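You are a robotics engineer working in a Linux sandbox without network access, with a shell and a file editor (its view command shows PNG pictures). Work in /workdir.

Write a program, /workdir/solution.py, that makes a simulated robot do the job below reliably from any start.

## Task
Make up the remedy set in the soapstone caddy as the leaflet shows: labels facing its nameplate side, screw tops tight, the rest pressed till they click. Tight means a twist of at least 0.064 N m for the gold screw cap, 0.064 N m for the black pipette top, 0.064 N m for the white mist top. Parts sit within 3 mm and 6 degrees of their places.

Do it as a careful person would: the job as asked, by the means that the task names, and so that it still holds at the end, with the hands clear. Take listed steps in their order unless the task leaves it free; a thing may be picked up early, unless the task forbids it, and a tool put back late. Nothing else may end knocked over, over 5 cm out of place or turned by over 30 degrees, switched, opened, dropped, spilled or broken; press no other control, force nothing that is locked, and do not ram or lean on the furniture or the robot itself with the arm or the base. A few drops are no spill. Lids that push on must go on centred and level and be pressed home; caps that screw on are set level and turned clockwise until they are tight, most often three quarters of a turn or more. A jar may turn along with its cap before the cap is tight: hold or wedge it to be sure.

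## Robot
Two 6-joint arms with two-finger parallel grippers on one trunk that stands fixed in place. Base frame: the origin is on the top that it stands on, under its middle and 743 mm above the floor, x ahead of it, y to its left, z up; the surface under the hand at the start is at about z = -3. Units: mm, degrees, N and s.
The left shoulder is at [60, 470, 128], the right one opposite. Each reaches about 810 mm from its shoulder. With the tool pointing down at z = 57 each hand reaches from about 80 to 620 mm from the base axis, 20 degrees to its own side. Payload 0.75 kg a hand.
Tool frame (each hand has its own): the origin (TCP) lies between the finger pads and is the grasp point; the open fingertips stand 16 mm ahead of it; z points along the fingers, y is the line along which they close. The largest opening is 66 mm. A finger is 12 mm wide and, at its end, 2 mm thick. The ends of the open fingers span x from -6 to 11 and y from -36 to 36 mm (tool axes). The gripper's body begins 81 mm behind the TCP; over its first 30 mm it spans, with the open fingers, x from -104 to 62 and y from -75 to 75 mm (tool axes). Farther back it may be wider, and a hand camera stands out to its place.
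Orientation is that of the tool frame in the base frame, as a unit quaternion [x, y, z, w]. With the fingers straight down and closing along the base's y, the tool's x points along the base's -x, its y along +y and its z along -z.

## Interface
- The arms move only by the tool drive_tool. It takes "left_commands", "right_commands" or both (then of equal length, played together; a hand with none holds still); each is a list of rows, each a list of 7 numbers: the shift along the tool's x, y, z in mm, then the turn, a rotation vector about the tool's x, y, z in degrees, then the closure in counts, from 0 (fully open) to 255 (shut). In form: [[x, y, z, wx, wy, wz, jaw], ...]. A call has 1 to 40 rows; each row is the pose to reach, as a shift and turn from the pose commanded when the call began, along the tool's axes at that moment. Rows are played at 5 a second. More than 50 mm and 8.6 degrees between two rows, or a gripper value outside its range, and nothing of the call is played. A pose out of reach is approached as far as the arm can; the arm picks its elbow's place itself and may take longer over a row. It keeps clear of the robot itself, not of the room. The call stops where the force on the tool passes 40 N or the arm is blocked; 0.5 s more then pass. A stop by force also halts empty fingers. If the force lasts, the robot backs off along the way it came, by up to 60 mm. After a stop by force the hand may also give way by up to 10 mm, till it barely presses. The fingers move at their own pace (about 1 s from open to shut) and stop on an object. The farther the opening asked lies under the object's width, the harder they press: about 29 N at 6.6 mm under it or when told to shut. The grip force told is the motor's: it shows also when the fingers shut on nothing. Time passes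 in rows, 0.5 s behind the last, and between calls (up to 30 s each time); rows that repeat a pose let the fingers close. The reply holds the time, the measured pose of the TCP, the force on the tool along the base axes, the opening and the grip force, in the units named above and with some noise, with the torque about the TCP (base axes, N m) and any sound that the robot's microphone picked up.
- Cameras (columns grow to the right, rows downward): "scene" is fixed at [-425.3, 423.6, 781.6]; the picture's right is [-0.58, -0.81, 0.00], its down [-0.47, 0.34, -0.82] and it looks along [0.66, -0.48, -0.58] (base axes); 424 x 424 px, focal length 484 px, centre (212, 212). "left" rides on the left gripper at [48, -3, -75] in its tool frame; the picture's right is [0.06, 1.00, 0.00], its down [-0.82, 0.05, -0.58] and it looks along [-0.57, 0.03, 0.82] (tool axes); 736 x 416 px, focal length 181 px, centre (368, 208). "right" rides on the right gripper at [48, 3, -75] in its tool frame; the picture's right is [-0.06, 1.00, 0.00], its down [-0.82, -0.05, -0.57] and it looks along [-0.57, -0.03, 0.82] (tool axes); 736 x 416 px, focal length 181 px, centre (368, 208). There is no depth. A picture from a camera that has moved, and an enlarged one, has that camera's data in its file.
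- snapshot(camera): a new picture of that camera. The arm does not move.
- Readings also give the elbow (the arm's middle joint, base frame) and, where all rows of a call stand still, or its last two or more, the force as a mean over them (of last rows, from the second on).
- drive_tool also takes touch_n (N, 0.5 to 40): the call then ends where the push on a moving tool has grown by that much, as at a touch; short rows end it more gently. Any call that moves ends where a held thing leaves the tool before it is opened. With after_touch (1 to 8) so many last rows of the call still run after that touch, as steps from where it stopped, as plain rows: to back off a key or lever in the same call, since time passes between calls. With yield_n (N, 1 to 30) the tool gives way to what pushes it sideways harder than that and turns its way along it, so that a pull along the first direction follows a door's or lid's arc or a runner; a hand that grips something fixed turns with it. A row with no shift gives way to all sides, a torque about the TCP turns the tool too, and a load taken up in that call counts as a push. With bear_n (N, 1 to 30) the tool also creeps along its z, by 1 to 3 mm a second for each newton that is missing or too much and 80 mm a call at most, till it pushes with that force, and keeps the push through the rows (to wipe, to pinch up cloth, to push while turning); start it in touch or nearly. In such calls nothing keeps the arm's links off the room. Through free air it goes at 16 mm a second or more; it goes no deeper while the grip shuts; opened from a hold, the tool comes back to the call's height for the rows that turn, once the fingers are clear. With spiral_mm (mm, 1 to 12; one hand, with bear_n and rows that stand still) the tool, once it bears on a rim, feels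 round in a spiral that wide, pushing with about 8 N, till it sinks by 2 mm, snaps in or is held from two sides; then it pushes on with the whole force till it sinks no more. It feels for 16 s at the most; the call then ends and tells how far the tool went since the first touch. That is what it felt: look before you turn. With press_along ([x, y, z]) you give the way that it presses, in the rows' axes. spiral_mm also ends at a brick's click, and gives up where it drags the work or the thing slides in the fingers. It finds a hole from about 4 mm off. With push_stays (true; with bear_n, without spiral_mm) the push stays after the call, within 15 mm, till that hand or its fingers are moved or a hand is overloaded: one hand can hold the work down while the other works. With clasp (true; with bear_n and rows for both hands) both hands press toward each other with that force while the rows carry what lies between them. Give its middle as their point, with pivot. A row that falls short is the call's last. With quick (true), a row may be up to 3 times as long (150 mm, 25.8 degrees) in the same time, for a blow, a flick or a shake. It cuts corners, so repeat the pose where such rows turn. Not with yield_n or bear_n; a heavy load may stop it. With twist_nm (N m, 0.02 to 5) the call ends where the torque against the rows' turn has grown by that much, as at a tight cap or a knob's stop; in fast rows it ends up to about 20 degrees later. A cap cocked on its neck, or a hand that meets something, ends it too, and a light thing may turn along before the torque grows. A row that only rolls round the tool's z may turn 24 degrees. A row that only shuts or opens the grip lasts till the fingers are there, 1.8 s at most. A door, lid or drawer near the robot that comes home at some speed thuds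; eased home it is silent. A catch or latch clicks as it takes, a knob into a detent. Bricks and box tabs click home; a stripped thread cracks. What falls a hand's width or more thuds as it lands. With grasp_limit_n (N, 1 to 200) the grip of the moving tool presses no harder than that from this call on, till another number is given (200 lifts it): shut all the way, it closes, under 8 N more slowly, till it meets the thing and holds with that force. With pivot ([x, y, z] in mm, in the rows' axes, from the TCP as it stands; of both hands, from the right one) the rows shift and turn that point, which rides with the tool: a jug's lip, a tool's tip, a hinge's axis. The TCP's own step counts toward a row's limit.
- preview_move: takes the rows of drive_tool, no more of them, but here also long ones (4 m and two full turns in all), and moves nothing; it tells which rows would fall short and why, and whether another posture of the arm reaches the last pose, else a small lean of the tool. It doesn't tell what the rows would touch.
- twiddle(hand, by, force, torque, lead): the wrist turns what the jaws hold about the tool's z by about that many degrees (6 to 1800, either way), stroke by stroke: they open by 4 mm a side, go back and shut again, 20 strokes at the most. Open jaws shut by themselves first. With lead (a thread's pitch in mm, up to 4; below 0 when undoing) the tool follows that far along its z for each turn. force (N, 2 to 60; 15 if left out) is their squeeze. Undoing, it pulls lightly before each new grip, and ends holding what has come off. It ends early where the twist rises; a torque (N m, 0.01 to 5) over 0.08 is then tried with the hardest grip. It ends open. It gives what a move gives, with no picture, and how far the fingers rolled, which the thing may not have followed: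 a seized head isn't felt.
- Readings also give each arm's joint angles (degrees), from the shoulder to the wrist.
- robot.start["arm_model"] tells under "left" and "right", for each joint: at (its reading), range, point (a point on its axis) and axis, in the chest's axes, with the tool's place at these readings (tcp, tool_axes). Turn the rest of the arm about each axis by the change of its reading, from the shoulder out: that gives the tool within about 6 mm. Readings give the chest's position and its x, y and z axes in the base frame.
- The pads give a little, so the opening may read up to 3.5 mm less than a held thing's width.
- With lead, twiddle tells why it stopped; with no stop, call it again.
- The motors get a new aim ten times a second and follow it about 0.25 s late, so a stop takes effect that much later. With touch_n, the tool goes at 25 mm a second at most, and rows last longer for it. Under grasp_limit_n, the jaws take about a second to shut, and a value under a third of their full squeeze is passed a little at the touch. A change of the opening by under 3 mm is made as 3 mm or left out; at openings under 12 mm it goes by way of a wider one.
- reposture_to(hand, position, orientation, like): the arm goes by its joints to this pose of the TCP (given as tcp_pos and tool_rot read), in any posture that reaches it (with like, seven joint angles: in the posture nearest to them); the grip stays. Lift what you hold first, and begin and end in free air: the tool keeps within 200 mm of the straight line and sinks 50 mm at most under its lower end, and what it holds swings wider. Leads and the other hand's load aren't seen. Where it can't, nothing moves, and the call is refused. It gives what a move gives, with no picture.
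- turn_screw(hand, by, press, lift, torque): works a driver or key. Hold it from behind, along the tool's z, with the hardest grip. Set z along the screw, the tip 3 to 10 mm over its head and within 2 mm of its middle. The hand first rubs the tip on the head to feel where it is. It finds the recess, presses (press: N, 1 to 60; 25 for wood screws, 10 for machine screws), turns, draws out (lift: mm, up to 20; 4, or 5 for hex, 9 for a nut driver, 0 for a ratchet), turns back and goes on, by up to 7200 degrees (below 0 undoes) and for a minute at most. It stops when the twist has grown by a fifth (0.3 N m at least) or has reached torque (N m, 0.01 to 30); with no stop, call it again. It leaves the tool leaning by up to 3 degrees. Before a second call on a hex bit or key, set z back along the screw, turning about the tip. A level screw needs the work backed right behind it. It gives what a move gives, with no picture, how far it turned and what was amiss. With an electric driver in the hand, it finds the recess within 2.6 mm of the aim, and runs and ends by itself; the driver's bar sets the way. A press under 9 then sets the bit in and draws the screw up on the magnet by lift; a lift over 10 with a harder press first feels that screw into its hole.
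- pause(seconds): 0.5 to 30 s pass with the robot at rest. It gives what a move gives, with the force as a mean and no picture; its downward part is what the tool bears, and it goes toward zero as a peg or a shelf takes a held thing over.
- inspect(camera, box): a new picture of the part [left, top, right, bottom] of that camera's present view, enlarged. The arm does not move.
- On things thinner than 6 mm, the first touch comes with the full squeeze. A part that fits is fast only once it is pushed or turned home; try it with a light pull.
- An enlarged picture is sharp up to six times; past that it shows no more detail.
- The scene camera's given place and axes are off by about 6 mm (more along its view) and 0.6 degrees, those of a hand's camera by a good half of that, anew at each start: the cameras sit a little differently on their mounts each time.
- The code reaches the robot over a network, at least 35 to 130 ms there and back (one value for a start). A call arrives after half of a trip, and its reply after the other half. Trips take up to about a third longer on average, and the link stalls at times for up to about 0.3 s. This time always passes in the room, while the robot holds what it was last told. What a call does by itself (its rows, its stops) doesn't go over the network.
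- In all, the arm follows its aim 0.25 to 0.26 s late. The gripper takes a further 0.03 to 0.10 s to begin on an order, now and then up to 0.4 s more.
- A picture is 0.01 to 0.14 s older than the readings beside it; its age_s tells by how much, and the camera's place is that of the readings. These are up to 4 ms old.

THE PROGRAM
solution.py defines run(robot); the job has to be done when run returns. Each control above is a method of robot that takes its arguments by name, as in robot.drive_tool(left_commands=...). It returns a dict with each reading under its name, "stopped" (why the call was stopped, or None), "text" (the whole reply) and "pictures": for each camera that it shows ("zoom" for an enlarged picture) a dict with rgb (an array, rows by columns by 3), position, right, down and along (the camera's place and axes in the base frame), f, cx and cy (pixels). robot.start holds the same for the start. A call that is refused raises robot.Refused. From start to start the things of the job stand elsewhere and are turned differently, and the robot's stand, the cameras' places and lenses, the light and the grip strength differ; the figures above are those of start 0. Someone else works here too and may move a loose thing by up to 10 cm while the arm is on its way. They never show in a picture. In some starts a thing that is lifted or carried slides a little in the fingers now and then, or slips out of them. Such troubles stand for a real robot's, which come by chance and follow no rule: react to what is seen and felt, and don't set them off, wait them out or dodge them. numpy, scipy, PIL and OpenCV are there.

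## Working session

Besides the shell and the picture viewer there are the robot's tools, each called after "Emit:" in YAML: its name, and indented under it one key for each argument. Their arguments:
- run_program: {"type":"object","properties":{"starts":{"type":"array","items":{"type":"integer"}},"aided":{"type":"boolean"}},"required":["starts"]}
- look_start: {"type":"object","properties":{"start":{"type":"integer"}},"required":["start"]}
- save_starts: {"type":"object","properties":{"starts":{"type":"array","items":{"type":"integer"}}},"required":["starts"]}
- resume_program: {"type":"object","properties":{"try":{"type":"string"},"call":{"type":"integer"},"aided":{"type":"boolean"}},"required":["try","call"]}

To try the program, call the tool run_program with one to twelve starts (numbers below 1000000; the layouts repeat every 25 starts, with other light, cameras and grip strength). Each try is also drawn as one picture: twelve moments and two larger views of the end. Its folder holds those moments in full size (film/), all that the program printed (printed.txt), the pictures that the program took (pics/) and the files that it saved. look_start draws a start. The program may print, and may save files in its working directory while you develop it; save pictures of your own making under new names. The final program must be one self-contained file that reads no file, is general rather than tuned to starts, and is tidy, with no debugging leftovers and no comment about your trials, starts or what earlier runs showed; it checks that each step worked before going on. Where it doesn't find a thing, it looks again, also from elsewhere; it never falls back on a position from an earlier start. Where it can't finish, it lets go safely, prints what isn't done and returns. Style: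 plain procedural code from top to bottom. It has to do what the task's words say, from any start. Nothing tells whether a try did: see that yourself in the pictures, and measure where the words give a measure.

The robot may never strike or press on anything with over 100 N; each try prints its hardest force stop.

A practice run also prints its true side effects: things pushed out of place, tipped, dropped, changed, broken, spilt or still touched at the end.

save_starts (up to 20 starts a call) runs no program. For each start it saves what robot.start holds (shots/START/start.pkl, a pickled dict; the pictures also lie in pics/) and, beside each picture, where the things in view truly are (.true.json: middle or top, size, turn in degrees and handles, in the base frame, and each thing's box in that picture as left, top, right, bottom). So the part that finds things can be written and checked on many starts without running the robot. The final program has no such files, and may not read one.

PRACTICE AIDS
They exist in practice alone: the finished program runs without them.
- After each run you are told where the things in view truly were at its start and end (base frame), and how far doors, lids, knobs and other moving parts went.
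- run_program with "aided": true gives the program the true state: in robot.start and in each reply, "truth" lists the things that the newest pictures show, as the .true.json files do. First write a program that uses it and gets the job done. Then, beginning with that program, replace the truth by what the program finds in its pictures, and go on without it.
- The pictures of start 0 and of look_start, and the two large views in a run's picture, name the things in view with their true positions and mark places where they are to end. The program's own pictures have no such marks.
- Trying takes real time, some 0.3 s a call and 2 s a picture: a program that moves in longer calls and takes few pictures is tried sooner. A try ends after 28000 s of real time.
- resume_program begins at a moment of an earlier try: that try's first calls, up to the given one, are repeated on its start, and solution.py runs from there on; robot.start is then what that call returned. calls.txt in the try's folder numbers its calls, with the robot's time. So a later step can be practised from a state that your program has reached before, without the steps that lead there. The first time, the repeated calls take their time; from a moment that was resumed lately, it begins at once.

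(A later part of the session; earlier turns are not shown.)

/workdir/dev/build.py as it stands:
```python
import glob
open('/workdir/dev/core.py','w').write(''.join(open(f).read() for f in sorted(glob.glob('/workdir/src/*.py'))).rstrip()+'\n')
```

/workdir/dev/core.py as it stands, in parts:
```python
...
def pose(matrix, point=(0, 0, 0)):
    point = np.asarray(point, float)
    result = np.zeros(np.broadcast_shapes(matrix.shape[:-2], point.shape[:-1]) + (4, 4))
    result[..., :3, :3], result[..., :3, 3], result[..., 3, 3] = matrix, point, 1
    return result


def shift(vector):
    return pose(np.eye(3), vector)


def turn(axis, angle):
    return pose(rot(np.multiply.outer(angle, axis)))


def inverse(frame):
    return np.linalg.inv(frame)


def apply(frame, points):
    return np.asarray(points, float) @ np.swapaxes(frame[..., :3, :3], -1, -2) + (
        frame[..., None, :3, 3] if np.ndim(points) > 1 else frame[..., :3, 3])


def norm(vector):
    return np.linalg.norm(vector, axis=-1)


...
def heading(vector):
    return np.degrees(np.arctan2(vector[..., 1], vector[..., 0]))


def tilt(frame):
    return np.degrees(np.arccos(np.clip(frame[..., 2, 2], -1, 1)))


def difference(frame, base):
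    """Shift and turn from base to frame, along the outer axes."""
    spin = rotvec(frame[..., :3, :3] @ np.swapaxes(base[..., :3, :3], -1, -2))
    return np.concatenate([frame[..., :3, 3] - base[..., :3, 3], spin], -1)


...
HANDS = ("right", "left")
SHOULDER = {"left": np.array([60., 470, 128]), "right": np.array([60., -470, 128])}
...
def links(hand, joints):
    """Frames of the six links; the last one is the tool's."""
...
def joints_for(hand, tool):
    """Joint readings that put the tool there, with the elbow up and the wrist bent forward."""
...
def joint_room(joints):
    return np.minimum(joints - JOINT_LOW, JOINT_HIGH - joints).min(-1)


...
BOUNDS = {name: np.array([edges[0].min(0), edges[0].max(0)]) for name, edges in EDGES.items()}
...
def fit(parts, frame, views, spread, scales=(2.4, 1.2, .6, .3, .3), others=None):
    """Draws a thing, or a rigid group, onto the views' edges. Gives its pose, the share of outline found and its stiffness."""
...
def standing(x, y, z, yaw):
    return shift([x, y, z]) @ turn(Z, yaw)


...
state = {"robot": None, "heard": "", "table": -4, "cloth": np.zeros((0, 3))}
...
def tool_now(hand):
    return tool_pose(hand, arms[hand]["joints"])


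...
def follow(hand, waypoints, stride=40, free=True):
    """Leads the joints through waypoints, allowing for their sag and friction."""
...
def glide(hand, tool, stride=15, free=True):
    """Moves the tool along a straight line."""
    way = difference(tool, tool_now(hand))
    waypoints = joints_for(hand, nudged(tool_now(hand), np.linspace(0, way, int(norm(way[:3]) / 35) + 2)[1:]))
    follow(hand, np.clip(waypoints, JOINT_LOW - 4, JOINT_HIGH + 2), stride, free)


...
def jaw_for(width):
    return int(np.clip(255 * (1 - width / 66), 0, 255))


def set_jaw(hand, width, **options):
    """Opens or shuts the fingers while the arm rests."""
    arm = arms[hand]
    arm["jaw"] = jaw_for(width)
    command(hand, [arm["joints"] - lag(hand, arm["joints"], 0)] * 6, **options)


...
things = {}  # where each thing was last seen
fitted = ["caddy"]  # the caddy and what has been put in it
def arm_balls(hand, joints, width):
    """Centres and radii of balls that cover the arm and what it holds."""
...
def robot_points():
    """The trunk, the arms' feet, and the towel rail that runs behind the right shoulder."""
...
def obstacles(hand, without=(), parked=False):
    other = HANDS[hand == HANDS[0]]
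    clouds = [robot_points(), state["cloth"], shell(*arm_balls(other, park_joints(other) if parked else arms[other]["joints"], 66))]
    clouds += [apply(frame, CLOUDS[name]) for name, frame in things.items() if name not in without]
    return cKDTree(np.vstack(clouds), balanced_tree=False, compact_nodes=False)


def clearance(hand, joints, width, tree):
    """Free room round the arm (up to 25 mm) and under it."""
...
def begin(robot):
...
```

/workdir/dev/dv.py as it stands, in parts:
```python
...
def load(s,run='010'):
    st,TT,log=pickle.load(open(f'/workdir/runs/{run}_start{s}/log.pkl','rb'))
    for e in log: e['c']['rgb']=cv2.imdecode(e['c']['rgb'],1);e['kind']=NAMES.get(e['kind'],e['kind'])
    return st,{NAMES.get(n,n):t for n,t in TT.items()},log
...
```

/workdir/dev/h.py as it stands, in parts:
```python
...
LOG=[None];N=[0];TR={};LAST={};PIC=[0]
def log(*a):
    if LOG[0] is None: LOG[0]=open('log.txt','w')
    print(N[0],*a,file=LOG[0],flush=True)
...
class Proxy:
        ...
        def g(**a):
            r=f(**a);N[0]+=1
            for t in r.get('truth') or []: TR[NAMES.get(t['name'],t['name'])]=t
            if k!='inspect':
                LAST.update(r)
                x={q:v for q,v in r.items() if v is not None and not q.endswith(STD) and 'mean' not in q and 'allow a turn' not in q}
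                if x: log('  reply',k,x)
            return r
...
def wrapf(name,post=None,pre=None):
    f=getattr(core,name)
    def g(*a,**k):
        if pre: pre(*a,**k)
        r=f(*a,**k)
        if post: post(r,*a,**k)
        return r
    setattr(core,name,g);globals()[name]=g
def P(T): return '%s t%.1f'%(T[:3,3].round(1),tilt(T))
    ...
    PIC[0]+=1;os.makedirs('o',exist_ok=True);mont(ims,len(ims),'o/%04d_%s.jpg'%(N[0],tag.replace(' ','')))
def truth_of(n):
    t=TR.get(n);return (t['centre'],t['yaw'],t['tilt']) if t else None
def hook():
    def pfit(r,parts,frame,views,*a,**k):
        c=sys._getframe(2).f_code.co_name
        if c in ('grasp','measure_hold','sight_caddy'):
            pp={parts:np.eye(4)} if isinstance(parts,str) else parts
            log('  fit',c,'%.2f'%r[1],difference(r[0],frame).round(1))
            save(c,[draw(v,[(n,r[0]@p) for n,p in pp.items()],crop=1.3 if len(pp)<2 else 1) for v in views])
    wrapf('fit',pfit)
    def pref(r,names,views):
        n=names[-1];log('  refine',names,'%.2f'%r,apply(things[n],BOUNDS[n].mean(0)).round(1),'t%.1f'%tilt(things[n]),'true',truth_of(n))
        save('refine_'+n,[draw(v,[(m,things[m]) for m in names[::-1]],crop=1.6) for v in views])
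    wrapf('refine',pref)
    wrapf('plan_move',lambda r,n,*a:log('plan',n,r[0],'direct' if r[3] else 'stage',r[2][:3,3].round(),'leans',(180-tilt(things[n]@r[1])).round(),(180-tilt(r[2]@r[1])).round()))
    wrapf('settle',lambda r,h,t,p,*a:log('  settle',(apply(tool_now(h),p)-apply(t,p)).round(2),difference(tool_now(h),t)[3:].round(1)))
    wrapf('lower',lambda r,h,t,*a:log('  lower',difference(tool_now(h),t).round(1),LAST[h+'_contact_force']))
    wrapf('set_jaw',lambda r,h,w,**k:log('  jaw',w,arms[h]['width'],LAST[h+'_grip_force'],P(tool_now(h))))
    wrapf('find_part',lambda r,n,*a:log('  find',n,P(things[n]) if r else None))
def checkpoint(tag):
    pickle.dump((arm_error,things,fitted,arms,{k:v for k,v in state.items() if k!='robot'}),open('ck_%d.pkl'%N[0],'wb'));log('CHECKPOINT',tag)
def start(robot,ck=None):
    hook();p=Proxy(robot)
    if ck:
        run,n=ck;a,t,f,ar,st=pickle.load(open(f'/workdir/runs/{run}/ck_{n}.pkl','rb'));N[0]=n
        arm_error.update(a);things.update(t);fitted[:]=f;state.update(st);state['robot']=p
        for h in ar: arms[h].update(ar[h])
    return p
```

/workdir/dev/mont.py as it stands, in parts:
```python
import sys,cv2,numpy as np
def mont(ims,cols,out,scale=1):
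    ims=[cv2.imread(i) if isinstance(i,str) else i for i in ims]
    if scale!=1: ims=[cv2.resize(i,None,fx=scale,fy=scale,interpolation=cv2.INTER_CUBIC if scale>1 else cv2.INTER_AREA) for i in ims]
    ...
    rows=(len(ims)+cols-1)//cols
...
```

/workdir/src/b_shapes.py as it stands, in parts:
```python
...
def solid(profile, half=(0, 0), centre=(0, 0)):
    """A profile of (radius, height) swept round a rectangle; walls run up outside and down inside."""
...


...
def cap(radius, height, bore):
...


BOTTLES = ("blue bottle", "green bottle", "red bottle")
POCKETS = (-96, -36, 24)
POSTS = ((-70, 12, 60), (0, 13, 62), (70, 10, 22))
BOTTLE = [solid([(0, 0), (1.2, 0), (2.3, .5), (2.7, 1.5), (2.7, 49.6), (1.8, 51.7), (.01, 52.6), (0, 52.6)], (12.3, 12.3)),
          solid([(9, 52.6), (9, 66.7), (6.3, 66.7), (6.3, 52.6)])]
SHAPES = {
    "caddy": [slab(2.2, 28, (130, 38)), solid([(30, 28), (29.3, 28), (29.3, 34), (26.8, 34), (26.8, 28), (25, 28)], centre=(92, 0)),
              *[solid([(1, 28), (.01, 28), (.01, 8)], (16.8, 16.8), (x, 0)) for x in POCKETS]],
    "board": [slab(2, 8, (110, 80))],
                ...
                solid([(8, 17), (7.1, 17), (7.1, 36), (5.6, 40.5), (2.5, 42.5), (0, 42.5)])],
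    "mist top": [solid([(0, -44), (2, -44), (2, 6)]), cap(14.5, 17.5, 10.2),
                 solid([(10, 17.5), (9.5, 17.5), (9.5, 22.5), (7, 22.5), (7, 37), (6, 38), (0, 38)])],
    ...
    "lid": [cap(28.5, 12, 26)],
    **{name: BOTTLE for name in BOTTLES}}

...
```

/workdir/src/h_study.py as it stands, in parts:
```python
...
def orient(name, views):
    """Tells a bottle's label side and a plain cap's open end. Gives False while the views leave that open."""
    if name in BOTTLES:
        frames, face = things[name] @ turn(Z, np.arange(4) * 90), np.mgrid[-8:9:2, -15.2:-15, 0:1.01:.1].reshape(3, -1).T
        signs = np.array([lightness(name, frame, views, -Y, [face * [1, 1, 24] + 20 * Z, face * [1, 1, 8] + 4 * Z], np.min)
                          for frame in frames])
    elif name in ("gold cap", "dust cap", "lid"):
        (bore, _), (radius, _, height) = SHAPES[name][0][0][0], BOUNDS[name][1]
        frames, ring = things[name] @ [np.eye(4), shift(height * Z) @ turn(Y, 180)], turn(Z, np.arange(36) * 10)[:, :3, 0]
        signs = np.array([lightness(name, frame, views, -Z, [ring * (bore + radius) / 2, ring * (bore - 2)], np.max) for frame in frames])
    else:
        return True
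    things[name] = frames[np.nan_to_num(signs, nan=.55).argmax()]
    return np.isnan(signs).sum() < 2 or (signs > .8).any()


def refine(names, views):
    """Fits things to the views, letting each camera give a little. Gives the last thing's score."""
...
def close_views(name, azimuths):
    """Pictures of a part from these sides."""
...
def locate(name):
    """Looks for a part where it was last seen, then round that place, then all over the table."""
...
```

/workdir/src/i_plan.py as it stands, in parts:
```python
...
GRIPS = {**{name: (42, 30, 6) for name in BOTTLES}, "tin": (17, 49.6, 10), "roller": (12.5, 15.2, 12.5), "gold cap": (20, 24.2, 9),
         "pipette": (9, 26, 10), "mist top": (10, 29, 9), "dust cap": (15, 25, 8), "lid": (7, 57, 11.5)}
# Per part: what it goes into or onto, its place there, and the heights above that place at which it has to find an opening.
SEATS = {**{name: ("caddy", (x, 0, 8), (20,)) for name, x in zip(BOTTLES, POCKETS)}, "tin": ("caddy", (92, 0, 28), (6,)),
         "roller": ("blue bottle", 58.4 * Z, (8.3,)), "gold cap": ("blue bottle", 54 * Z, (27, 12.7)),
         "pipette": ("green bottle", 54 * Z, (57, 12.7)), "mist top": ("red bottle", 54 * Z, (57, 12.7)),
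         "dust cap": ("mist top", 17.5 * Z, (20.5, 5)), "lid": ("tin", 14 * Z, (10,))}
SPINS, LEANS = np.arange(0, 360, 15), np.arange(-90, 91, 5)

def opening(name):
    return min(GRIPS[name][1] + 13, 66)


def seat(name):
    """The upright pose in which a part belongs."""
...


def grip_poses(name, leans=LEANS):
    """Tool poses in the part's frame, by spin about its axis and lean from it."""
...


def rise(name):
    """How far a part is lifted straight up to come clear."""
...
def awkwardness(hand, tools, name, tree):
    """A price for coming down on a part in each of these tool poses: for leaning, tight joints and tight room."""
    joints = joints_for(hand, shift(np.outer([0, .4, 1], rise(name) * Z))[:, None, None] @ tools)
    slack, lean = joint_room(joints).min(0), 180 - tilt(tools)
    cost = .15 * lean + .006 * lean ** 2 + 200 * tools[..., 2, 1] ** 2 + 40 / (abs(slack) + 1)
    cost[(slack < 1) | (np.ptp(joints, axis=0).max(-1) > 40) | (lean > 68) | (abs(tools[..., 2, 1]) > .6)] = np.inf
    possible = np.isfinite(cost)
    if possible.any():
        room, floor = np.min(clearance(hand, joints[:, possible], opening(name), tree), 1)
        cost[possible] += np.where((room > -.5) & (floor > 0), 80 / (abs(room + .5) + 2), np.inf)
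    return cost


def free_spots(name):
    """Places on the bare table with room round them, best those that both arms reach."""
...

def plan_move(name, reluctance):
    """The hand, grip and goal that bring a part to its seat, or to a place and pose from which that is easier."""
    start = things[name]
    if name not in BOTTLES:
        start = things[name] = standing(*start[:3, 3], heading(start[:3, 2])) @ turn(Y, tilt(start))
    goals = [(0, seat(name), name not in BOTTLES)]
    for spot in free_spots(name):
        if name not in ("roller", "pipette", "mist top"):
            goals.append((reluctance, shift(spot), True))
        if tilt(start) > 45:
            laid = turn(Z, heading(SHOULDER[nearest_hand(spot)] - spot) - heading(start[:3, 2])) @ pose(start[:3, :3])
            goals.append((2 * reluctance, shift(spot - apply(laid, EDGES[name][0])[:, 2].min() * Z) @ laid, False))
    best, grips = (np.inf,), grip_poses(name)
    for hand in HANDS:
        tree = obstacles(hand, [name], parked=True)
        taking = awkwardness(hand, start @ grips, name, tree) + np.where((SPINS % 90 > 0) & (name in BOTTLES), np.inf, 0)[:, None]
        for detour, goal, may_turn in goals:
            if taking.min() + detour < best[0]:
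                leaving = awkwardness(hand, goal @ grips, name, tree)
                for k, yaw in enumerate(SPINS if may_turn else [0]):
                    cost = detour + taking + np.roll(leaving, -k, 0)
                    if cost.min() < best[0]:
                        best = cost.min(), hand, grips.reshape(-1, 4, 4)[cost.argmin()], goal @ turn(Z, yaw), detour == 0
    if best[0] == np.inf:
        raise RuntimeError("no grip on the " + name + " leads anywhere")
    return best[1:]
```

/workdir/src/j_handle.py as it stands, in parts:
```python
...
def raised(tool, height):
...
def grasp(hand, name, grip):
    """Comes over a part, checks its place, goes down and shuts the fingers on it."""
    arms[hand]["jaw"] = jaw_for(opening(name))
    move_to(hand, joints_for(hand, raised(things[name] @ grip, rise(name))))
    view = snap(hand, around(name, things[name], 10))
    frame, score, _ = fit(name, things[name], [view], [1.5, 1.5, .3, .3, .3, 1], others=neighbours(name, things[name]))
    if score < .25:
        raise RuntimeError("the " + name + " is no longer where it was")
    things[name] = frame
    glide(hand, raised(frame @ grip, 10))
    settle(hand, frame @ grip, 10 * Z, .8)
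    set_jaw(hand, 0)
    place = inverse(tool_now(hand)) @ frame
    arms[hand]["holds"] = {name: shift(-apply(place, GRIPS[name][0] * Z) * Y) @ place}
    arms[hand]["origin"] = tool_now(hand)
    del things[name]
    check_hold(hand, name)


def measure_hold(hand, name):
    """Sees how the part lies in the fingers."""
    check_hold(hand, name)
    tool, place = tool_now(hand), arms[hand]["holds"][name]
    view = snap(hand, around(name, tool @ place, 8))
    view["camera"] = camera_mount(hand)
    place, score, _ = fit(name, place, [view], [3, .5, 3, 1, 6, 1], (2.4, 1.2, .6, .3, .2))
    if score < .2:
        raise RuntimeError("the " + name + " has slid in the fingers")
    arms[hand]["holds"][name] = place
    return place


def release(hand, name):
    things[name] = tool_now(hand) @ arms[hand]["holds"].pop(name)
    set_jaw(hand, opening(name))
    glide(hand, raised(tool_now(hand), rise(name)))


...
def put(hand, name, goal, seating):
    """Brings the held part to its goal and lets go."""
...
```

```bash
cd /workdir/dev; python3 - <<'E'
p='/workdir/src/b_shapes.py';s=open(p).read()
a=s.index('BOTTLE = [');b=s.index('SHAPES = {')
s=s[:a]+s[b:]
s=s.replace('''BOTTLES = (''','''def bottle(neck, bore):
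    return [solid([(0, 0), (1.2, 0), (2.3, .5), (2.7, 1.5), (2.7, 49.6), (1.8, 51.7), (.01, 52.6), (0, 52.6)], (12.3, 12.3)),
            solid([(neck, 52.6), (neck, 66.4), (neck - .5, 67), (bore, 67), (bore, 52.6)])]


BOTTLES = (''')
s=s.replace('''    **{name: BOTTLE for name in BOTTLES}}''','''    "blue bottle": bottle(8, 5.5), "green bottle": bottle(9, 6.3), "red bottle": bottle(10.5, 6.6)}''')
s=s.replace("cap(14.5, 17.5, 10.2)","cap(14.5, 17.5, 11.7)").replace("(.01, 28), (.01, 8)]","(.01, 28), (.01, 11)]")
open(p,'w').write(s)
p='/workdir/src/i_plan.py';s=open(p).read()
s=s.replace('(x, 0, 8), (20,))','(x, 0, 11), (17,))').replace("58.4 * Z","58.7 * Z")
open(p,'w').write(s)
E
python3 build.py; cat > pl2.py <<'E'
from h import *
import h
h.LOG[0]=sys.stdout
class R: start=None;Refused=None
start(R,(sys.argv[1],int(sys.argv[2])));n=sys.argv[3]
st=things[n];st=standing(*st[:3,3],heading(st[:3,2]))@turn(Y,tilt(st));g=grip_poses(n);print(P(st),state['table'])
for hand in HANDS:
  tree=obstacles(hand,[n],True)
  for T in (st,seat(n)):
    c=awkwardness(hand,T@g,n,tree);print(hand,{int(l):int(v) for l,v in zip(LEANS,c.min(0)) if v<1e9})
    if T is st and hand=='right':
        q=joints_for(hand,T@g[0,::2]);print(LEANS[::2],joint_room(q).round(),*[a.round(1) for a in clearance(hand,q,opening(n),tree)],sep='\n')
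E
python3 pl2.py 018_start101 243 roller;python3 pl2.py 018_start102 223 roller
```

```text
[ 321.3 -529.4    4.1] t91.7 -5.283672718304484
right {-90: 18, -85: 21, -80: 24, -75: 26, -70: 25, -65: 26, -60: 31, -55: 35, -50: 39, 55: 40, 60: 37, 65: 34, 70: 31, 75: 29, 80: 27, 85: 26, 90: 25}
[-90 -80 -70 -60 -50 -40 -30 -20 -10   0  10  20  30  40  50  60  70  80  90]
[ 32.  43.  52.  45.  35.  25.  16.   7.  -1.  -9. -16. -22. -28. -33. -37. -41. -45. -48. -51.]
[ 2.3  1.1  1.9  1.5  0.5  0.9  2.7  1.6 -8.6 -6.7 -9.3  0.9  7.9  9.3 11.3 12.7  7.5  4.7  4.1]
[   5.5    5.1    4.7    4.4    4.1  -21.6  -49.6  -76.6 -101.6 -124.  -143.1 -158.2 -168.9 -175.  -197.2 -217.2 -231.5 -239.6 -241.3]
right {-65: 46, -60: 41, -55: 37, -50: 33, -45: 29, -40: 26, -35: 23, -30: 20, -25: 18, -20: 15, -15: 14, -10: 12, -5: 11, 0: 11, 5: 11, 10: 12, 15: 14, 20: 15, 25: 18, 30: 20, 35: 23, 40: 26, 45: 29, 50: 33, 55: 37, 60: 41, 65: 46}
left {}
left {-65: 46, -60: 41, -55: 37, -50: 33, -45: 29, -40: 26, -35: 23, -30: 20, -25: 18, -20: 15, -15: 14, -10: 13, -5: 12, 0: 14, 5: 12, 10: 13, 15: 14, 20: 16, 25: 18, 30: 20, 35: 23, 40: 26, 45: 29, 50: 33, 55: 37, 60: 41, 65: 46}
[ 172.6 -349.8    1.5] t83.6 -6.1005540080329945
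right {-90: 43, -85: 44, -50: 66, -45: 69, 80: 52, 85: 43, 90: 45}
[-90 -80 -70 -60 -50 -40 -30 -20 -10   0  10  20  30  40  50  60  70  80  90]
[ 15.  12.  11.  10.  10.  11.  13.  15.  13.  11.  11.  11.   3.  -5. -11. -17. -21. -24. -28.]
[ -0.9 -15.  -23.9 -16.3  -1.5  -2.2  -2.7  -7.8 -14.  -16.9 -17.2 -12.   -4.8  -2.3  -2.2  -1.5 -19.6  -0.4 -31.8]
[   5.1    5.3    4.9    4.5    4.2    1.3  -27.   -54.9  -81.6 -106.2 -128.  -146.3 -160.6 -170.5 -177.3 -201.5 -220.5 -233.6 -240.5]
right {-65: 46, -60: 41, -55: 37, -50: 33, -45: 30, -40: 26, -35: 23, -30: 20, -25: 18, -20: 15, -15: 13, -10: 12, -5: 11, 0: 11, 5: 11, 10: 12, 15: 14, 20: 15, 25: 18, 30: 20, 35: 23, 40: 26, 45: 29, 50: 33, 55: 37, 60: 41, 65: 46}
left {}
left {-65: 46, -60: 41, -55: 37, -50: 33, -45: 29, -40: 26, -35: 23, -30: 20, -25: 18, -20: 15, -15: 13, -10: 12, -5: 11, 0: 10, 5: 11, 10: 12, 15: 14, 20: 15, 25: 17, 30: 20, 35: 23, 40: 26, 45: 29, 50: 33, 55: 37, 60: 41, 65: 45}
```

```bash
cd /workdir/dev; python3 - <<'E'
p='/workdir/src/i_plan.py';s=open(p).read()
a=s.index('def plan_move')
s=s[:a]+'''def prices(name, frame, trees):
    return np.array([awkwardness(hand, frame @ grip_poses(name), name, tree) for hand, tree in zip(HANDS, trees)])


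def cheapest(name, taking, leaving, may_turn):
    """Price, turn of the goal, hand, spin and lean (as indices) of the best way to take a part and leave it."""
    unfit = np.where((SPINS % 90 > 0) & (name in BOTTLES), np.inf, 0)[:, None]
    costs = np.array([unfit + taking + np.roll(leaving, -k, 1) for k in range(len(SPINS) if may_turn else 1)])
    return costs.min(), *np.unravel_index(costs.argmin(), costs.shape)


def plan_move(name, reluctance):
    """The hand, grip and goal that bring a part to its seat, or to a place and pose from which that is easier."""
    if name not in BOTTLES:
        things[name] = standing(*things[name][:3, 3], heading(things[name][:3, 2])) @ turn(Y, tilt(things[name]))
    start, trees = things[name], [obstacles(hand, [name], parked=True) for hand in HANDS]
    taking, seating = prices(name, start, trees), prices(name, seat(name), trees)
    options = [(*cheapest(name, taking, seating, name not in BOTTLES), seat(name), True)]
    for spot in free_spots(name):
        stops = [shift(spot)] if name not in ("roller", "pipette", "mist top") else []
        for yaw in range(90, 271, 45) if tilt(start) > 45 else ():
            laid = turn(Z, yaw) @ turn(Y, 90 - tilt(start)) @ turn(Z, -heading(start[:3, 2])) @ pose(start[:3, :3])
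            stops.append(shift(spot + BOUNDS[name][1, 0] * Z) @ laid @ shift(-BOUNDS[name].mean(0)))
        for stop in stops:
            there = prices(name, stop, trees)
            price, *choice = cheapest(name, taking, there, tilt(stop) < 45)
            onward = cheapest(name, np.roll(there, -choice[0], 1), seating, name not in BOTTLES)[0]
            options.append((price + min(onward, 300) + reluctance, *choice, stop, False))
    price, yaw, hand, spin, lean, goal, direct = min(options, key=lambda option: option[0])
    if price == np.inf:
        raise RuntimeError("there is no room to grip the " + name)
    return HANDS[hand], grip_poses(name)[spin, lean], goal @ turn(Z, SPINS[yaw]), direct


'''
s=s.replace('''def opening(name):
    return min(GRIPS[name][1] + 13, 66)
''','''def opening(hand, name, tool):
    """How wide to open round a part: amply, where there is room for that."""
    tree, widths = obstacles(hand, [name], parked=True), np.minimum(GRIPS[name][1] + np.array([14, 11, 8, 6]), 66)
    return max(widths, key=lambda width: min(clearance(hand, joints_for(hand, tool), width, tree)[0], 2))
''')
s=s.replace("joints[:, possible], opening(name), tree)","joints[:, possible], GRIPS[name][1] + 6, tree)")
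s=s.replace("np.where((room > -.5) & (floor > 0), 80 / (abs(room + .5) + 2), np.inf)","np.where((room > -2) & (floor > 0), 120 / (abs(room + 2) + .5), np.inf)")
open(p,'w').write(s)
p='/workdir/src/j_handle.py';s=open(p).read()
s=s.replace("jaw_for(opening(name))","jaw_for(opening(hand, name, things[name] @ grip))").replace("set_jaw(hand, opening(name))","set_jaw(hand, opening(hand, name, tool_now(hand)))")
s=s.replace('''    place, score, _ = fit(name, place, [view], [3, .5, 3, 1, 6, 1], (2.4, 1.2, .6, .3, .2))
''','''    stayed = fit(name, place, [view], [.3, .3, .3, .3, .6, .3], (.8, .5, .3, .2))
    slid = fit(name, place, [view], [3, .5, 3, 1, 6, 1], (2.4, 1.2, .6, .3, .2))
    place, score, _ = slid if slid[1] > stayed[1] + .06 else stayed
''')
open(p,'w').write(s)
p='/workdir/src/h_study.py';s=open(p).read()
s=s.replace('''[face * [1, 1, 24] + 20 * Z, face * [1, 1, 8] + 4 * Z]''','''[face * [1, 1, 12] + 34 * Z, face * [1, 1, .5] + 49.3 * Z]''')
open(p,'w').write(s)
s=open('h.py').read()
s=s.replace("""    wrapf('fit',pfit)""","""            dump(c,parts,frame,r[0],views)
    wrapf('fit',pfit)""").replace("""    wrapf('refine',pref)""","""        dump('refine',names,None,dict(things),views)
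    wrapf('refine',pref)""").replace("def truth_of","""def dump(tag,parts,prior,res,views):
    os.makedirs('d',exist_ok=True)
    pickle.dump((parts,prior,res,[dict(camera=v['camera'],focal=v['focal'],centre=v['centre'],rgb=cv2.imencode('.jpg',np.uint8(v['rgb']),[1,98])[1],open=cv2.imencode('.png',np.uint8(v['open']))[1]) for v in views]),open('d/%04d_%s.pkl'%(N[0],tag),'wb'))
def undump(f):
    d=pickle.load(open(f,'rb'))
    for v in d[3]: v.update(rgb=np.float32(cv2.imdecode(v['rgb'],1)),open=np.float32(cv2.imdecode(v['open'],0)),slopes={})
    return d
def truth_of""")
open('h.py','w').write(s)
E
python3 build.py; cat > ../solution.py <<'E'
import sys; sys.path.insert(0,'/workdir/dev')
import h
from h import *
def run(robot):
    robot=start(robot,('018_start102',223));c=core
    things['blue bottle']=seat('blue bottle')
    for n in ('roller','pipette','mist top','lid'):
      b=SEATS[n][0];c.locate(b);log('BASE',difference(things[b],seat(b)).round(1))
      for k in range(3):
        try:
            c.locate(n);hand,grip,goal,direct=c.plan_move(n,15);c.grasp(hand,n,grip);c.glide(hand,raised(tool_now(hand),rise(n)));checkpoint('lifted');c.put(hand,n,goal,direct)
            if direct:
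                c.refine([b,n],close_views(n,(130,230)));log('RESULT',n,difference(things[n],seat(n)).round(1));fitted.append(n);checkpoint(n);break
        except RuntimeError as e:
            log('ERR',e);return
E
```

```text
(no output)
```

Emit:
resume_program:
  try: "018_start102"
  call: 223
  aided: true

```text
start 102: the program ran to its end; ended at 682 s after 111 calls; force stops 0; side effects: none; picture: runs/019_start102/film.png
truly, at the start (base frame, mm): soapstone caddy middle [299.0, -76.0, 12.0], turned -71.0 degrees; blue square bottle middle [350.0, 281.0, 36.0], turned -91.0 degrees; green square bottle middle [312.0, 127.0, 36.0], turned -105.0 degrees; red square bottle middle [269.0, 271.0, 36.0], turned 57.0 degrees; open balm tin middle [268.0, 213.0, 15.0], turned -91.0 degrees; roller ball insert middle [164.0, -346.0, 2.0], turned -104.0 degrees; gold screw cap middle [271.0, -262.0, 15.0], turned -161.0 degrees; black pipette top middle [244.0, -511.0, 11.0], turned -129.0 degrees; white mist top middle [313.0, -352.0, 54.0], turned -94.0 degrees; red dust cap middle [497.0, -345.0, 8.0], turned 61.0 degrees; orange tin lid middle [64.0, -172.0, 1.0], turned -31.0 degrees; leaflet middle [529.0, -45.0, 127.0], turned -97.0 degrees; bottle board middle [308.0, 212.0, -1.0], turned -91.0 degrees; cap holder middle [271.0, -349.0, 26.0], turned -94.0 degrees; purple cloth middle [540.0, 321.0, 13.0], its own corners [[572.0, 358.0, -3.0], [604.0, 234.0, -5.0], [530.0, 346.0, 35.0], [505.0, 423.0, -5.0]], 27% lying open; yellow t-shirt middle [322.0, 475.0, 29.0], its own corners (two of the hem, then the upper outer ends) [[261.0, 476.0, -4.0], [319.0, 478.0, -4.0], [350.0, 380.0, -4.0], [283.0, 548.0, -4.0]], the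 middle of its top edge [404.0, 455.0, -4.0], 19% lying open
truly, at the end (base frame, mm): soapstone caddy middle [299.0, -76.0, 12.0], turned -71.0 degrees; blue square bottle middle [268.0, 15.0, 39.0], turned -71.0 degrees; green square bottle middle [288.0, -42.0, 39.0], turned -72.0 degrees; red square bottle middle [306.0, -99.0, 39.0], turned -72.0 degrees; open balm tin middle [328.0, -164.0, 35.0], turned 114.0 degrees; roller ball insert middle [268.0, 15.0, 77.0], turned 40.0 degrees; gold screw cap middle [271.0, -262.0, 15.0], turned -161.0 degrees; black pipette top middle [244.0, -511.0, 11.0], turned -129.0 degrees; white mist top middle [313.0, -352.0, 54.0], turned -94.0 degrees; red dust cap middle [497.0, -345.0, 8.0], turned 61.0 degrees; orange tin lid middle [64.0, -172.0, 1.0], turned -31.0 degrees; cap holder middle [271.0, -349.0, 26.0], turned -94.0 degrees; yellow t-shirt middle [322.0, 475.0, 29.0], its own corners (two of the hem, then the upper outer ends) [[261.0, 476.0, -4.0], [319.0, 478.0, -4.0], [350.0, 380.0, -4.0], [283.0, 548.0, -4.0]], the middle of its top edge [404.0, 455.0, -4.0], 19% lying open; bottle board middle [308.0, 212.0, -1.0], turned -91.0 degrees; purple cloth middle [540.0, 321.0, 13.0], its own corners [[572.0, 358.0, -3.0], [604.0, 234.0, -5.0], [530.0, 346.0, 35.0], [505.0, 423.0, -5.0]], 27% lying open
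```

```bash
cd /workdir/runs; cat 019*/log.txt | cut -c1-170
```

```text
228   refine ['blue bottle'] 0.60 [264.1  13.7  38.6] t0.6 true ([269.0, 15.0, 39.0], -72.0, 0)
228 BASE [-0.  -0.6 -0.4 -0.5  0.3 -1.5]
233   refine ['roller'] 0.58 [ 162.  -346.8    0.9] t88.9 true ([164.0, -346.0, 2.0], -104.0, 90)
233 plan roller right stage [125.  49.   1.] leans 15.0 15.0
235   fit grasp 0.63 [-0.7 -0.1  0.1  0.   0.   0. ]
250   settle [0.79 0.08 1.62] [ 0.  -0.3 -0.2]
251   jaw 0 13.9 28.4 [ 159.6 -342.    14. ] t165.2
252 CHECKPOINT lifted
254   lower [ 0.8 -0.6  1.4 -0.   0.1  0.1] [1.1, 5.8, 4.0]
255   jaw 29.2 28.3 0.0 [127.6  62.5  14.4] t164.9
261   refine ['roller'] 0.60 [123.5  58.1   2. ] t89.0 true ([128.0, 60.0, 2.0], 179.0, 90)
261 plan roller left direct [264.  14.  64.] leans 24.0 65.0
263   fit grasp 0.53 [ 0.6 -0.5  0.2  0.1  0.   0.2]
265   settle [ 0.12  0.28 -0.27] [-0.1 -0.2  0.1]
266   jaw 0 13.9 27.9 [123.9  61.5  14.4] t156.0
267 CHECKPOINT lifted
269   fit sight_caddy 0.59 [ 0.1 -0.1  0.6 -0.3 -0.1 -0.2]
271   fit measure_hold 0.56 [-0.1  0.1 -0.2 -0.   0.3 -0. ]
271   fit measure_hold 0.67 [ 0.9  0.1 -1.5 -0.1  1.  -0.2]
280   settle [ 0.18 -0.12 -0.95] [ 0.2 -0.2 -0.2]
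281   lower [ 0.4  0.1  0.   0.1 -0.1 -0. ] [1.3, -1.3, 6.2]
282   lower [ 1.  -0.9  5.5 -0.4 -0.   0.3] [-0.9, 0.7, 9.6]
283   jaw 29.2 28.8 0.0 [270.9  23.8  81. ] t115.6
288   refine ['blue bottle', 'roller'] 0.61 [264.1  15.2  76.4] t1.5 true ([268.0, 15.0, 77.0], 40.0, 0)
288 RESULT roller [  0.5  -0.4   1.5   0.7  -1.4 -45.8]
288 CHECKPOINT roller
293   refine ['green bottle'] 0.63 [284.5 -43.2  38.2] t0.0 true ([288.0, -42.0, 39.0], -72.0, 0)
293 BASE [ 0.9 -0.6 -1.  -0.   0.  -0.2]
327   find pipette [ 241.9 -511.4   11. ] t106.2
331   refine ['pipette'] 0.57 [ 241.3 -511.8   10.6] t106.2 true ([244.0, -511.0, 11.0], -129.0, 106)
331 plan pipette right stage [154. -44.   7.] leans 16.0 0.0
333   fit grasp 0.52 [-0.1  0.2  0.2  0.  -0.   0.1]
334   reply drive_tool {'right hand out of reach, approached as far as the arm can': "row 8 (row 8: the arm would meet the robot's body; short by 9.0 mm and 0.0 degrees)"
334 ERR row 8 (row 8: the arm would meet the robot's body; short by 9.0 mm and 0.0 degrees)
```

```bash
cd /workdir/runs; grep find 018_start102/log.txt; ls 019_start102/film; tail -3 019_start102/calls.txt; cd ../dev; cat > t3.py <<'E'
from h import *
import h
h.LOG[0]=sys.stdout
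class R: start=None;Refused=None
start(R,('019_start102',288));things['pipette']=undump('/workdir/runs/019_start102/d/0331_refine.pkl')[2]['pipette']
hand,g,goal,d=core.plan_move('pipette',15);T=things['pipette']@g;q=joints_for(hand,T);print(T,q)
c,r=arm_balls(hand,q,36);d,i=cKDTree(robot_points()).query(c);k=np.argsort(d-r)[:5];print(np.c_[c[k],r[k],(d-r)[k],robot_points()[i[k]]])
E
python3 t3.py
```

```text
72   find blue bottle [344.5 281.3   2.1] t0.4
72   find green bottle [307.  126.9   1.6] t0.2
72   find red bottle [262.2 270.9   4.2] t1.1
72   find dust cap [ 494.3 -345.5   -6.4] t1.1
72   find lid [  60.3 -173.6   -4.5] t0.6
72   find tin [263.8 212.9   2.1] t2.0
72   find gold cap [ 250.6 -262.4   16.1] t87.5
72   find pipette None
72   find mist top [ 309.8 -352.6   57.3] t0.6
72   find roller [ 172.6 -349.8    1.5] t83.6
00_0s.png
01_31s.png
02_66s.png
03_102s.png
04_128s.png
05_181s.png
06_228s.png
07_287s.png
08_360s.png
09_449s.png
10_558s.png
11_682s.png
332 679.6 s drive_tool
333 679.6 s inspect
334 681.8 s drive_tool
288 plan pipette right stage [184. -90.   7.] leans 16.0 0.0
[[  -0.95   -0.12    0.28  231.65]
 [  -0.12    0.99    0.03 -512.98]
 [  -0.28    0.     -0.96   18.14]
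 [   0.      0.      0.      1.  ]] [-23.8  -27.89 162.71  17.14  30.94 -41.95]
[[ 205.06 -481.06   52.25   16.     37.38  161.13 -483.31   22.  ]
 [ 162.16 -521.74   80.07   16.     40.84  110.11 -498.93   79.14]
 [ 211.89 -484.23   37.44   12.     41.06  161.13 -483.31   22.  ]
 [ 216.66 -487.66   26.19    9.     43.16  170.   -490.      3.  ]
 [ 190.16 -518.21  162.19   40.     44.75  110.81 -491.05  150.  ]]
```

```bash
cd /workdir/dev; cat > ../solution.py <<'E'
import sys; sys.path.insert(0,'/workdir/dev')
import h
from h import *
def run(robot):
    raw=robot;robot=start(robot);c=core
    c.begin(robot);rng=np.random.default_rng(0);out=[];t0=time.time()
    tree=cKDTree(robot_points());things['wall']=shift([0,-900,0])
    for j1 in (0,50,85,110):
      q0=np.array([j1,-10,110,0,80,0.]);c.follow('right',[q0]);T0=links('right',arms['right']['command'])[5];n=0
      while n<220:
        r=rng.uniform(120,330 if j1<60 else 480);a=j1+rng.uniform(-25,25)
        T=shift(SHOULDER['right']*[1,1,0]+turn(Z,a)[:3,0]*r+rng.uniform(12,45)*Z)@turn(Z,rng.uniform(0,360))@turn(Y,180+rng.uniform(-45,45))
        q=joints_for('right',T)
        if joint_room(q)<0: continue
        room,fl=clearance('right',q,36,tree)
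        if room<0 or fl<0 or (room>24 and r>260): continue
        rep=raw.preview_move(right_commands=[[*difference(inverse(T0)@links('right',x)[5],np.eye(4)).tolist(),115] for x in np.linspace(q0,q,5)[1:]]);n+=1
        out.append((q,rep['text']))
    pickle.dump(out,open('pv.pkl','wb'));print(time.time()-t0,{k:v for k,v in rep.items() if k!='text'})
E
```

```text
(no output)
```

Emit:
run_program:
  starts: [102]
  aided: true

```text
start 102: the program ran to its end; ended at 53 s after 886 calls; force stops 0; side effects: none; picture: runs/020_start102/film.png
truly, at the start (base frame, mm): soapstone caddy middle [299.0, -76.0, 12.0], turned -71.0 degrees; blue square bottle middle [350.0, 281.0, 36.0], turned -91.0 degrees; green square bottle middle [312.0, 127.0, 36.0], turned -105.0 degrees; red square bottle middle [269.0, 271.0, 36.0], turned 57.0 degrees; open balm tin middle [268.0, 213.0, 15.0], turned -91.0 degrees; roller ball insert middle [164.0, -346.0, 2.0], turned -104.0 degrees; gold screw cap middle [271.0, -262.0, 15.0], turned -161.0 degrees; black pipette top middle [244.0, -511.0, 11.0], turned -129.0 degrees; white mist top middle [313.0, -352.0, 54.0], turned -94.0 degrees; red dust cap middle [497.0, -345.0, 8.0], turned 61.0 degrees; orange tin lid middle [64.0, -172.0, 1.0], turned -31.0 degrees; leaflet middle [529.0, -45.0, 127.0], turned -97.0 degrees; bottle board middle [308.0, 212.0, -1.0], turned -91.0 degrees; cap holder middle [271.0, -349.0, 26.0], turned -94.0 degrees; purple cloth middle [540.0, 321.0, 13.0], its own corners [[572.0, 358.0, -3.0], [604.0, 234.0, -5.0], [530.0, 346.0, 35.0], [505.0, 423.0, -5.0]], 27% lying open; yellow t-shirt middle [322.0, 475.0, 29.0], its own corners (two of the hem, then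 the upper outer ends) [[261.0, 476.0, -4.0], [319.0, 478.0, -4.0], [350.0, 380.0, -4.0], [283.0, 548.0, -4.0]], the middle of its top edge [404.0, 455.0, -4.0], 19% lying open
truly, at the end (base frame, mm): soapstone caddy middle [299.0, -76.0, 12.0], turned -71.0 degrees; blue square bottle middle [350.0, 281.0, 36.0], turned -91.0 degrees; green square bottle middle [312.0, 127.0, 36.0], turned -105.0 degrees; red square bottle middle [269.0, 271.0, 36.0], turned 57.0 degrees; open balm tin middle [268.0, 213.0, 15.0], turned -91.0 degrees; roller ball insert middle [164.0, -346.0, 2.0], turned -104.0 degrees; gold screw cap middle [271.0, -262.0, 15.0], turned -161.0 degrees; black pipette top middle [244.0, -511.0, 11.0], turned -129.0 degrees; white mist top middle [313.0, -352.0, 54.0], turned -94.0 degrees; red dust cap middle [497.0, -345.0, 8.0], turned 61.0 degrees; orange tin lid middle [64.0, -172.0, 1.0], turned -31.0 degrees; yellow t-shirt middle [322.0, 475.0, 29.0], its own corners (two of the hem, then the upper outer ends) [[261.0, 476.0, -4.0], [319.0, 478.0, -4.0], [350.0, 380.0, -4.0], [283.0, 548.0, -4.0]], the middle of its top edge [404.0, 455.0, -4.0], 19% lying open; bottle board middle [308.0, 212.0, -1.0], turned -91.0 degrees; purple cloth middle [540.0, 321.0, 13.0], its own corners [[572.0, 358.0, -3.0], [604.0, 234.0, -5.0], [530.0, 346.0, 35.0], [505.0, 423.0, -5.0]], 27% lying open; cap holder middle [271.0, -349.0, 26.0], turned -94.0 degrees
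h': [{'name': 'soapstone caddy', 'centre': [299.0, -76.0, 12.0], 'size': [260.0, 76.0, 34.0], 'yaw': -71.0, 'tilt': 0, 'foot_top_z': [-5.0, 29.0]}, {'name': 'blue square bottle', 'centre': [350.0, 281.0, 36.0], 'size': [30.0, 30.0, 67.0], 'yaw': -91.0, 'tilt': 0, 'foot_top_z': [3.0, 70.0]}, {'name': 'green square bottle', 'centre': [312.0, 127.0, 36.0], 'size': [30.0, 30.0, 67.0], 'yaw': -105.0, 'tilt': 0, 'foot_top_z': [3.0, 70.0]}, {'name': 'red square bottle', 'centre': [269.0, 271.0, 36.0], 'size': [30.0, 30.0, 67.0], 'yaw': 57.0, 'tilt': 0, 'foot_top_z': [3.0, 70.0]}, {'name': 'open balm tin', 'centre': [268.0, 213.0, 15.0], 'size': [50.0, 50.0, 24.0], 'yaw': -91.0, 'tilt': 0, 'foot_top_z': [3.0, 27.0]}, {'name': 'roller ball insert', 'centre': [164.0, -346.0, 2.0], 'size': [15.0, 15.0, 23.0], 'yaw': -104.0, 'tilt': 90, 'foot_top_z': [-7.0, 11.0]}, {'name': 'gold screw cap', 'centre': [271.0, -262.0, 15.0], 'size': [24.0, 24.0, 34.0], 'yaw': -161.0, 'tilt': 90, 'foot_top_z': [3.0, 27.0]}, {'name': 'black pipette top', 'centre': [244.0, -511.0, 11.0], 'size': [26.0, 26.0, 87.0], 'yaw': -129.0, 'tilt': 106, 'foot_top_z': [-16.0, 38.0]}, {'name': 'white mist top', 'centre': [313.0, -352.0, 54.0], 'size': [29.0, 29.0, 82.0], 'yaw': -94.0, 'tilt': 0, 'foot_top_z': [13.0, 95.0]}, {'name': 'red dust cap', 'centre': [497.0, -345.0, 8.0], 'size': [25.0, 25.0, 26.0], 'yaw': 61.0, 'tilt': 0, 'foot_top_z': [-5.0, 21.0]}, {'name': 'orange tin lid', 'centre': [64.0, -172.0, 1.0], 'size': [57.0, 57.0, 12.0], 'yaw': -31.0, 'tilt': 0, 'foot_top_z': [-5.0, 7.0]}, {'name': 'yellow t-shirt', 'centre': [322.0, 475.0, 29.0], 'corners': [[234.0, 546.0, -2.0], [287.0, 382.0, -4.0], [406.0, 405.0, 21.0], [358.0, 567.0, -3.0]], 'top_z': 116.0, 'own_corners': [[261.0, 476.0, -4.0], [319.0, 478.0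, -4.0], [350.0, 380.0, -4.0], [283.0, 548.0, -4.0]], 'lies_open': 0.19, 'neck': [404.0, 455.0, -4.0]}, {'name': 'bottle board', 'centre': [308.0, 212.0, -1.0], 'size': [220.0, 160.0, 8.0], 'yaw': -91.0, 'tilt': 0, 'foot_top_z': [-5.0, 3.0]}, {'name': 'purple cloth', 'centre': [540.0, 321.0, 13.0], 'corners': [[440.0, 355.0, 3.0], [604.0, 234.0, -5.0], [620.0, 304.0, 2.0], [494.0, 431.0, 23.0]], 'top_z': 49.0, 'own_corners': [[572.0, 358.0, -3.0], [604.0, 234.0, -5.0], [530.0, 346.0, 35.0], [505.0, 423.0, -5.0]], 'lies_open': 0.27}, {'name': 'cap holder', 'centre': [271.0, -349.0, 26.0], 'size': [220.0, 160.0, 62.0], 'yaw': -94.0, 'tilt': 0, 'foot_top_z': [-5.0, 57.0]}], 'pictures': {}}
```

```bash
cd /workdir/dev; cat > t4.py <<'E'
from dv import *
import re,collections
out=pickle.load(open('/workdir/runs/020_start102/pv.pkl','rb'));Q=np.array([o[0] for o in out])
T=[o[1].split('truth')[0] for o in out]
for k,v in collections.Counter(re.sub(r'-?[\d.]+','#',t)[:160] for t in T).most_common(4): print(v,repr(k))
bad=np.array(["meet" in t for t in T]);print(bad.sum())
tree=cKDTree(robot_points());c,r=arm_balls('right',Q,36);room=(tree.query(c[:,:-9])[0]-r[:-9]).min(1)
F=links('right',Q);up=apply(F[1],np.outer(np.linspace(0,300,16),Z));du=(norm(c[:,:-9,None]-up[:,None]).min(2)-r[:-9]).min(1)
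w=norm(F[3][:,:3,3]-SHOULDER['right'])
for i in np.flatnonzero(bad)[np.argsort(-room[bad])][:22]: print(Q[i].round(),'room %.0f upper %.0f wrist %.0f'%(room[i],du[i],w[i]),F[5][i,:3,3].round(),re.findall(r'short by [\d.]+',T[i])[-1:])
for lo in range(0,80,8): m=(room>=lo)&(room<lo+8);print(lo,m.sum(),bad[m].sum(),end=' | ')
for lo in range(150,172,3): m=(Q[:,2]>=lo)&(Q[:,2]<lo+3);print(lo,m.sum(),bad[m].sum(),end=' | ')
E
python3 t4.py
```

```text
719 'every row is in reach'
102 "right hand would fall short: row # (row #: the arm would meet the robot's body; short by # mm and # degrees; no clear posture reaches the last pose from here; i"
46 "right hand would fall short: row # (row #: the arm would meet the robot's body; short by # mm and # degrees; no clear posture reaches the last pose from here)"
5 "right hand would fall short: row #, # (row #: the arm would meet the robot's body; short by # mm and # degrees; another posture of the arm reaches the last pose"
158
[110. -29. 161. -12.  30.  28.] room 48 upper 110 wrist 156 [  16. -282.   30.] ['short by 6.0']
[ -36.   -3.  148.   36.   61. -147.] room 38 upper 109 wrist 221 [ 243. -475.   24.] ['short by 3.0']
[  32.  -13.  154.  -31.   23. -120.] room 37 upper 113 wrist 194 [ 287. -373.   14.] ['short by 5.0']
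[ 32. -21. 154. -14.  44. -97.] room 36 upper 95 wrist 191 [ 227. -405.   26.] ['short by 10.0']
[  54.  -17.  164.   61.   45. -130.] room 34 upper 100 wrist 145 [  49. -272.   26.] ['short by 12.0']
[ -4. -22. 154.  -7.  47.  74.] room 33 upper 91 wrist 195 [ 231. -499.   31.] ['short by 8.0']
[ 77.  -4. 149.  37.  68.  30.] room 33 upper 95 wrist 218 [ -18. -316.   40.] ['short by 3.0']
[ -32.  -14.  155.   37.   49. -126.] room 33 upper 97 wrist 187 [ 243. -477.   22.] ['short by 9.0']
[ 13. -21. 156.   7.  42. 125.] room 32 upper 92 wrist 185 [ 227. -415.   21.] ['short by 9.0']
[ 31. -20. 157. -21.  41. -90.] room 31 upper 96 wrist 181 [ 234. -423.   18.] ['short by 9.0']
[106. -16. 153.   3.  43.  85.] room 31 upper 101 wrist 200 [   3. -299.   15.] ['short by 4.0']
[ 19.  -6. 157. -56.  56. -34.] room 31 upper 105 wrist 179 [ 242. -553.   27.] ['short by 10.0']
[ 76.  -2. 151.  40.  63.  31.] room 30 upper 100 wrist 210 [ -18. -308.   26.] ['short by 6.0']
[ 20. -11. 149. -22.  60. -36.] room 30 upper 99 wrist 219 [ 222. -480.   29.] ['short by 3.0']
[ -66.  -11.  156.   48.   58. -140.] room 29 upper 93 wrist 181 [ 232. -545.   35.] ['short by 11.0']
[ -67.  -17.  160.   55.   56. -134.] room 28 upper 90 wrist 162 [ 239. -546.   44.] ['short by 8.0']
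[115. -31. 167. -46.  33.  89.] room 28 upper 86 wrist 128 [  60. -284.   27.] ['short by 13.0']
[112. -17. 149. -10.  63. 154.] room 28 upper 87 wrist 220 [  34. -324.   41.] ['short by 17.0']
[ 36. -17. 157. -33.  47. 117.] room 27 upper 90 wrist 180 [ 236. -442.   21.] ['short by 9.0']
[105. -25. 154.  -2.  51.  65.] room 27 upper 83 wrist 195 [  22. -311.   39.] ['short by 14.0']
[ -3. -18. 152. -18.  55. 127.] room 27 upper 86 wrist 204 [ 214. -528.   32.] ['short by 15.0']
[111. -22. 153.  -5.  53. 130.] room 27 upper 88 wrist 199 [  16. -318.   34.] ['short by 20.0']
0 78 46 | 8 108 48 | 16 97 30 | 24 75 26 | 32 51 7 | 40 58 0 | 48 76 1 | 56 56 0 | 64 79 0 | 72 65 0 | 150 75 24 | 153 70 39 | 156 36 19 | 159 25 18 | 162 12 7 | 165 5 3 | 168 3 2 | 171 0 0 | 
```

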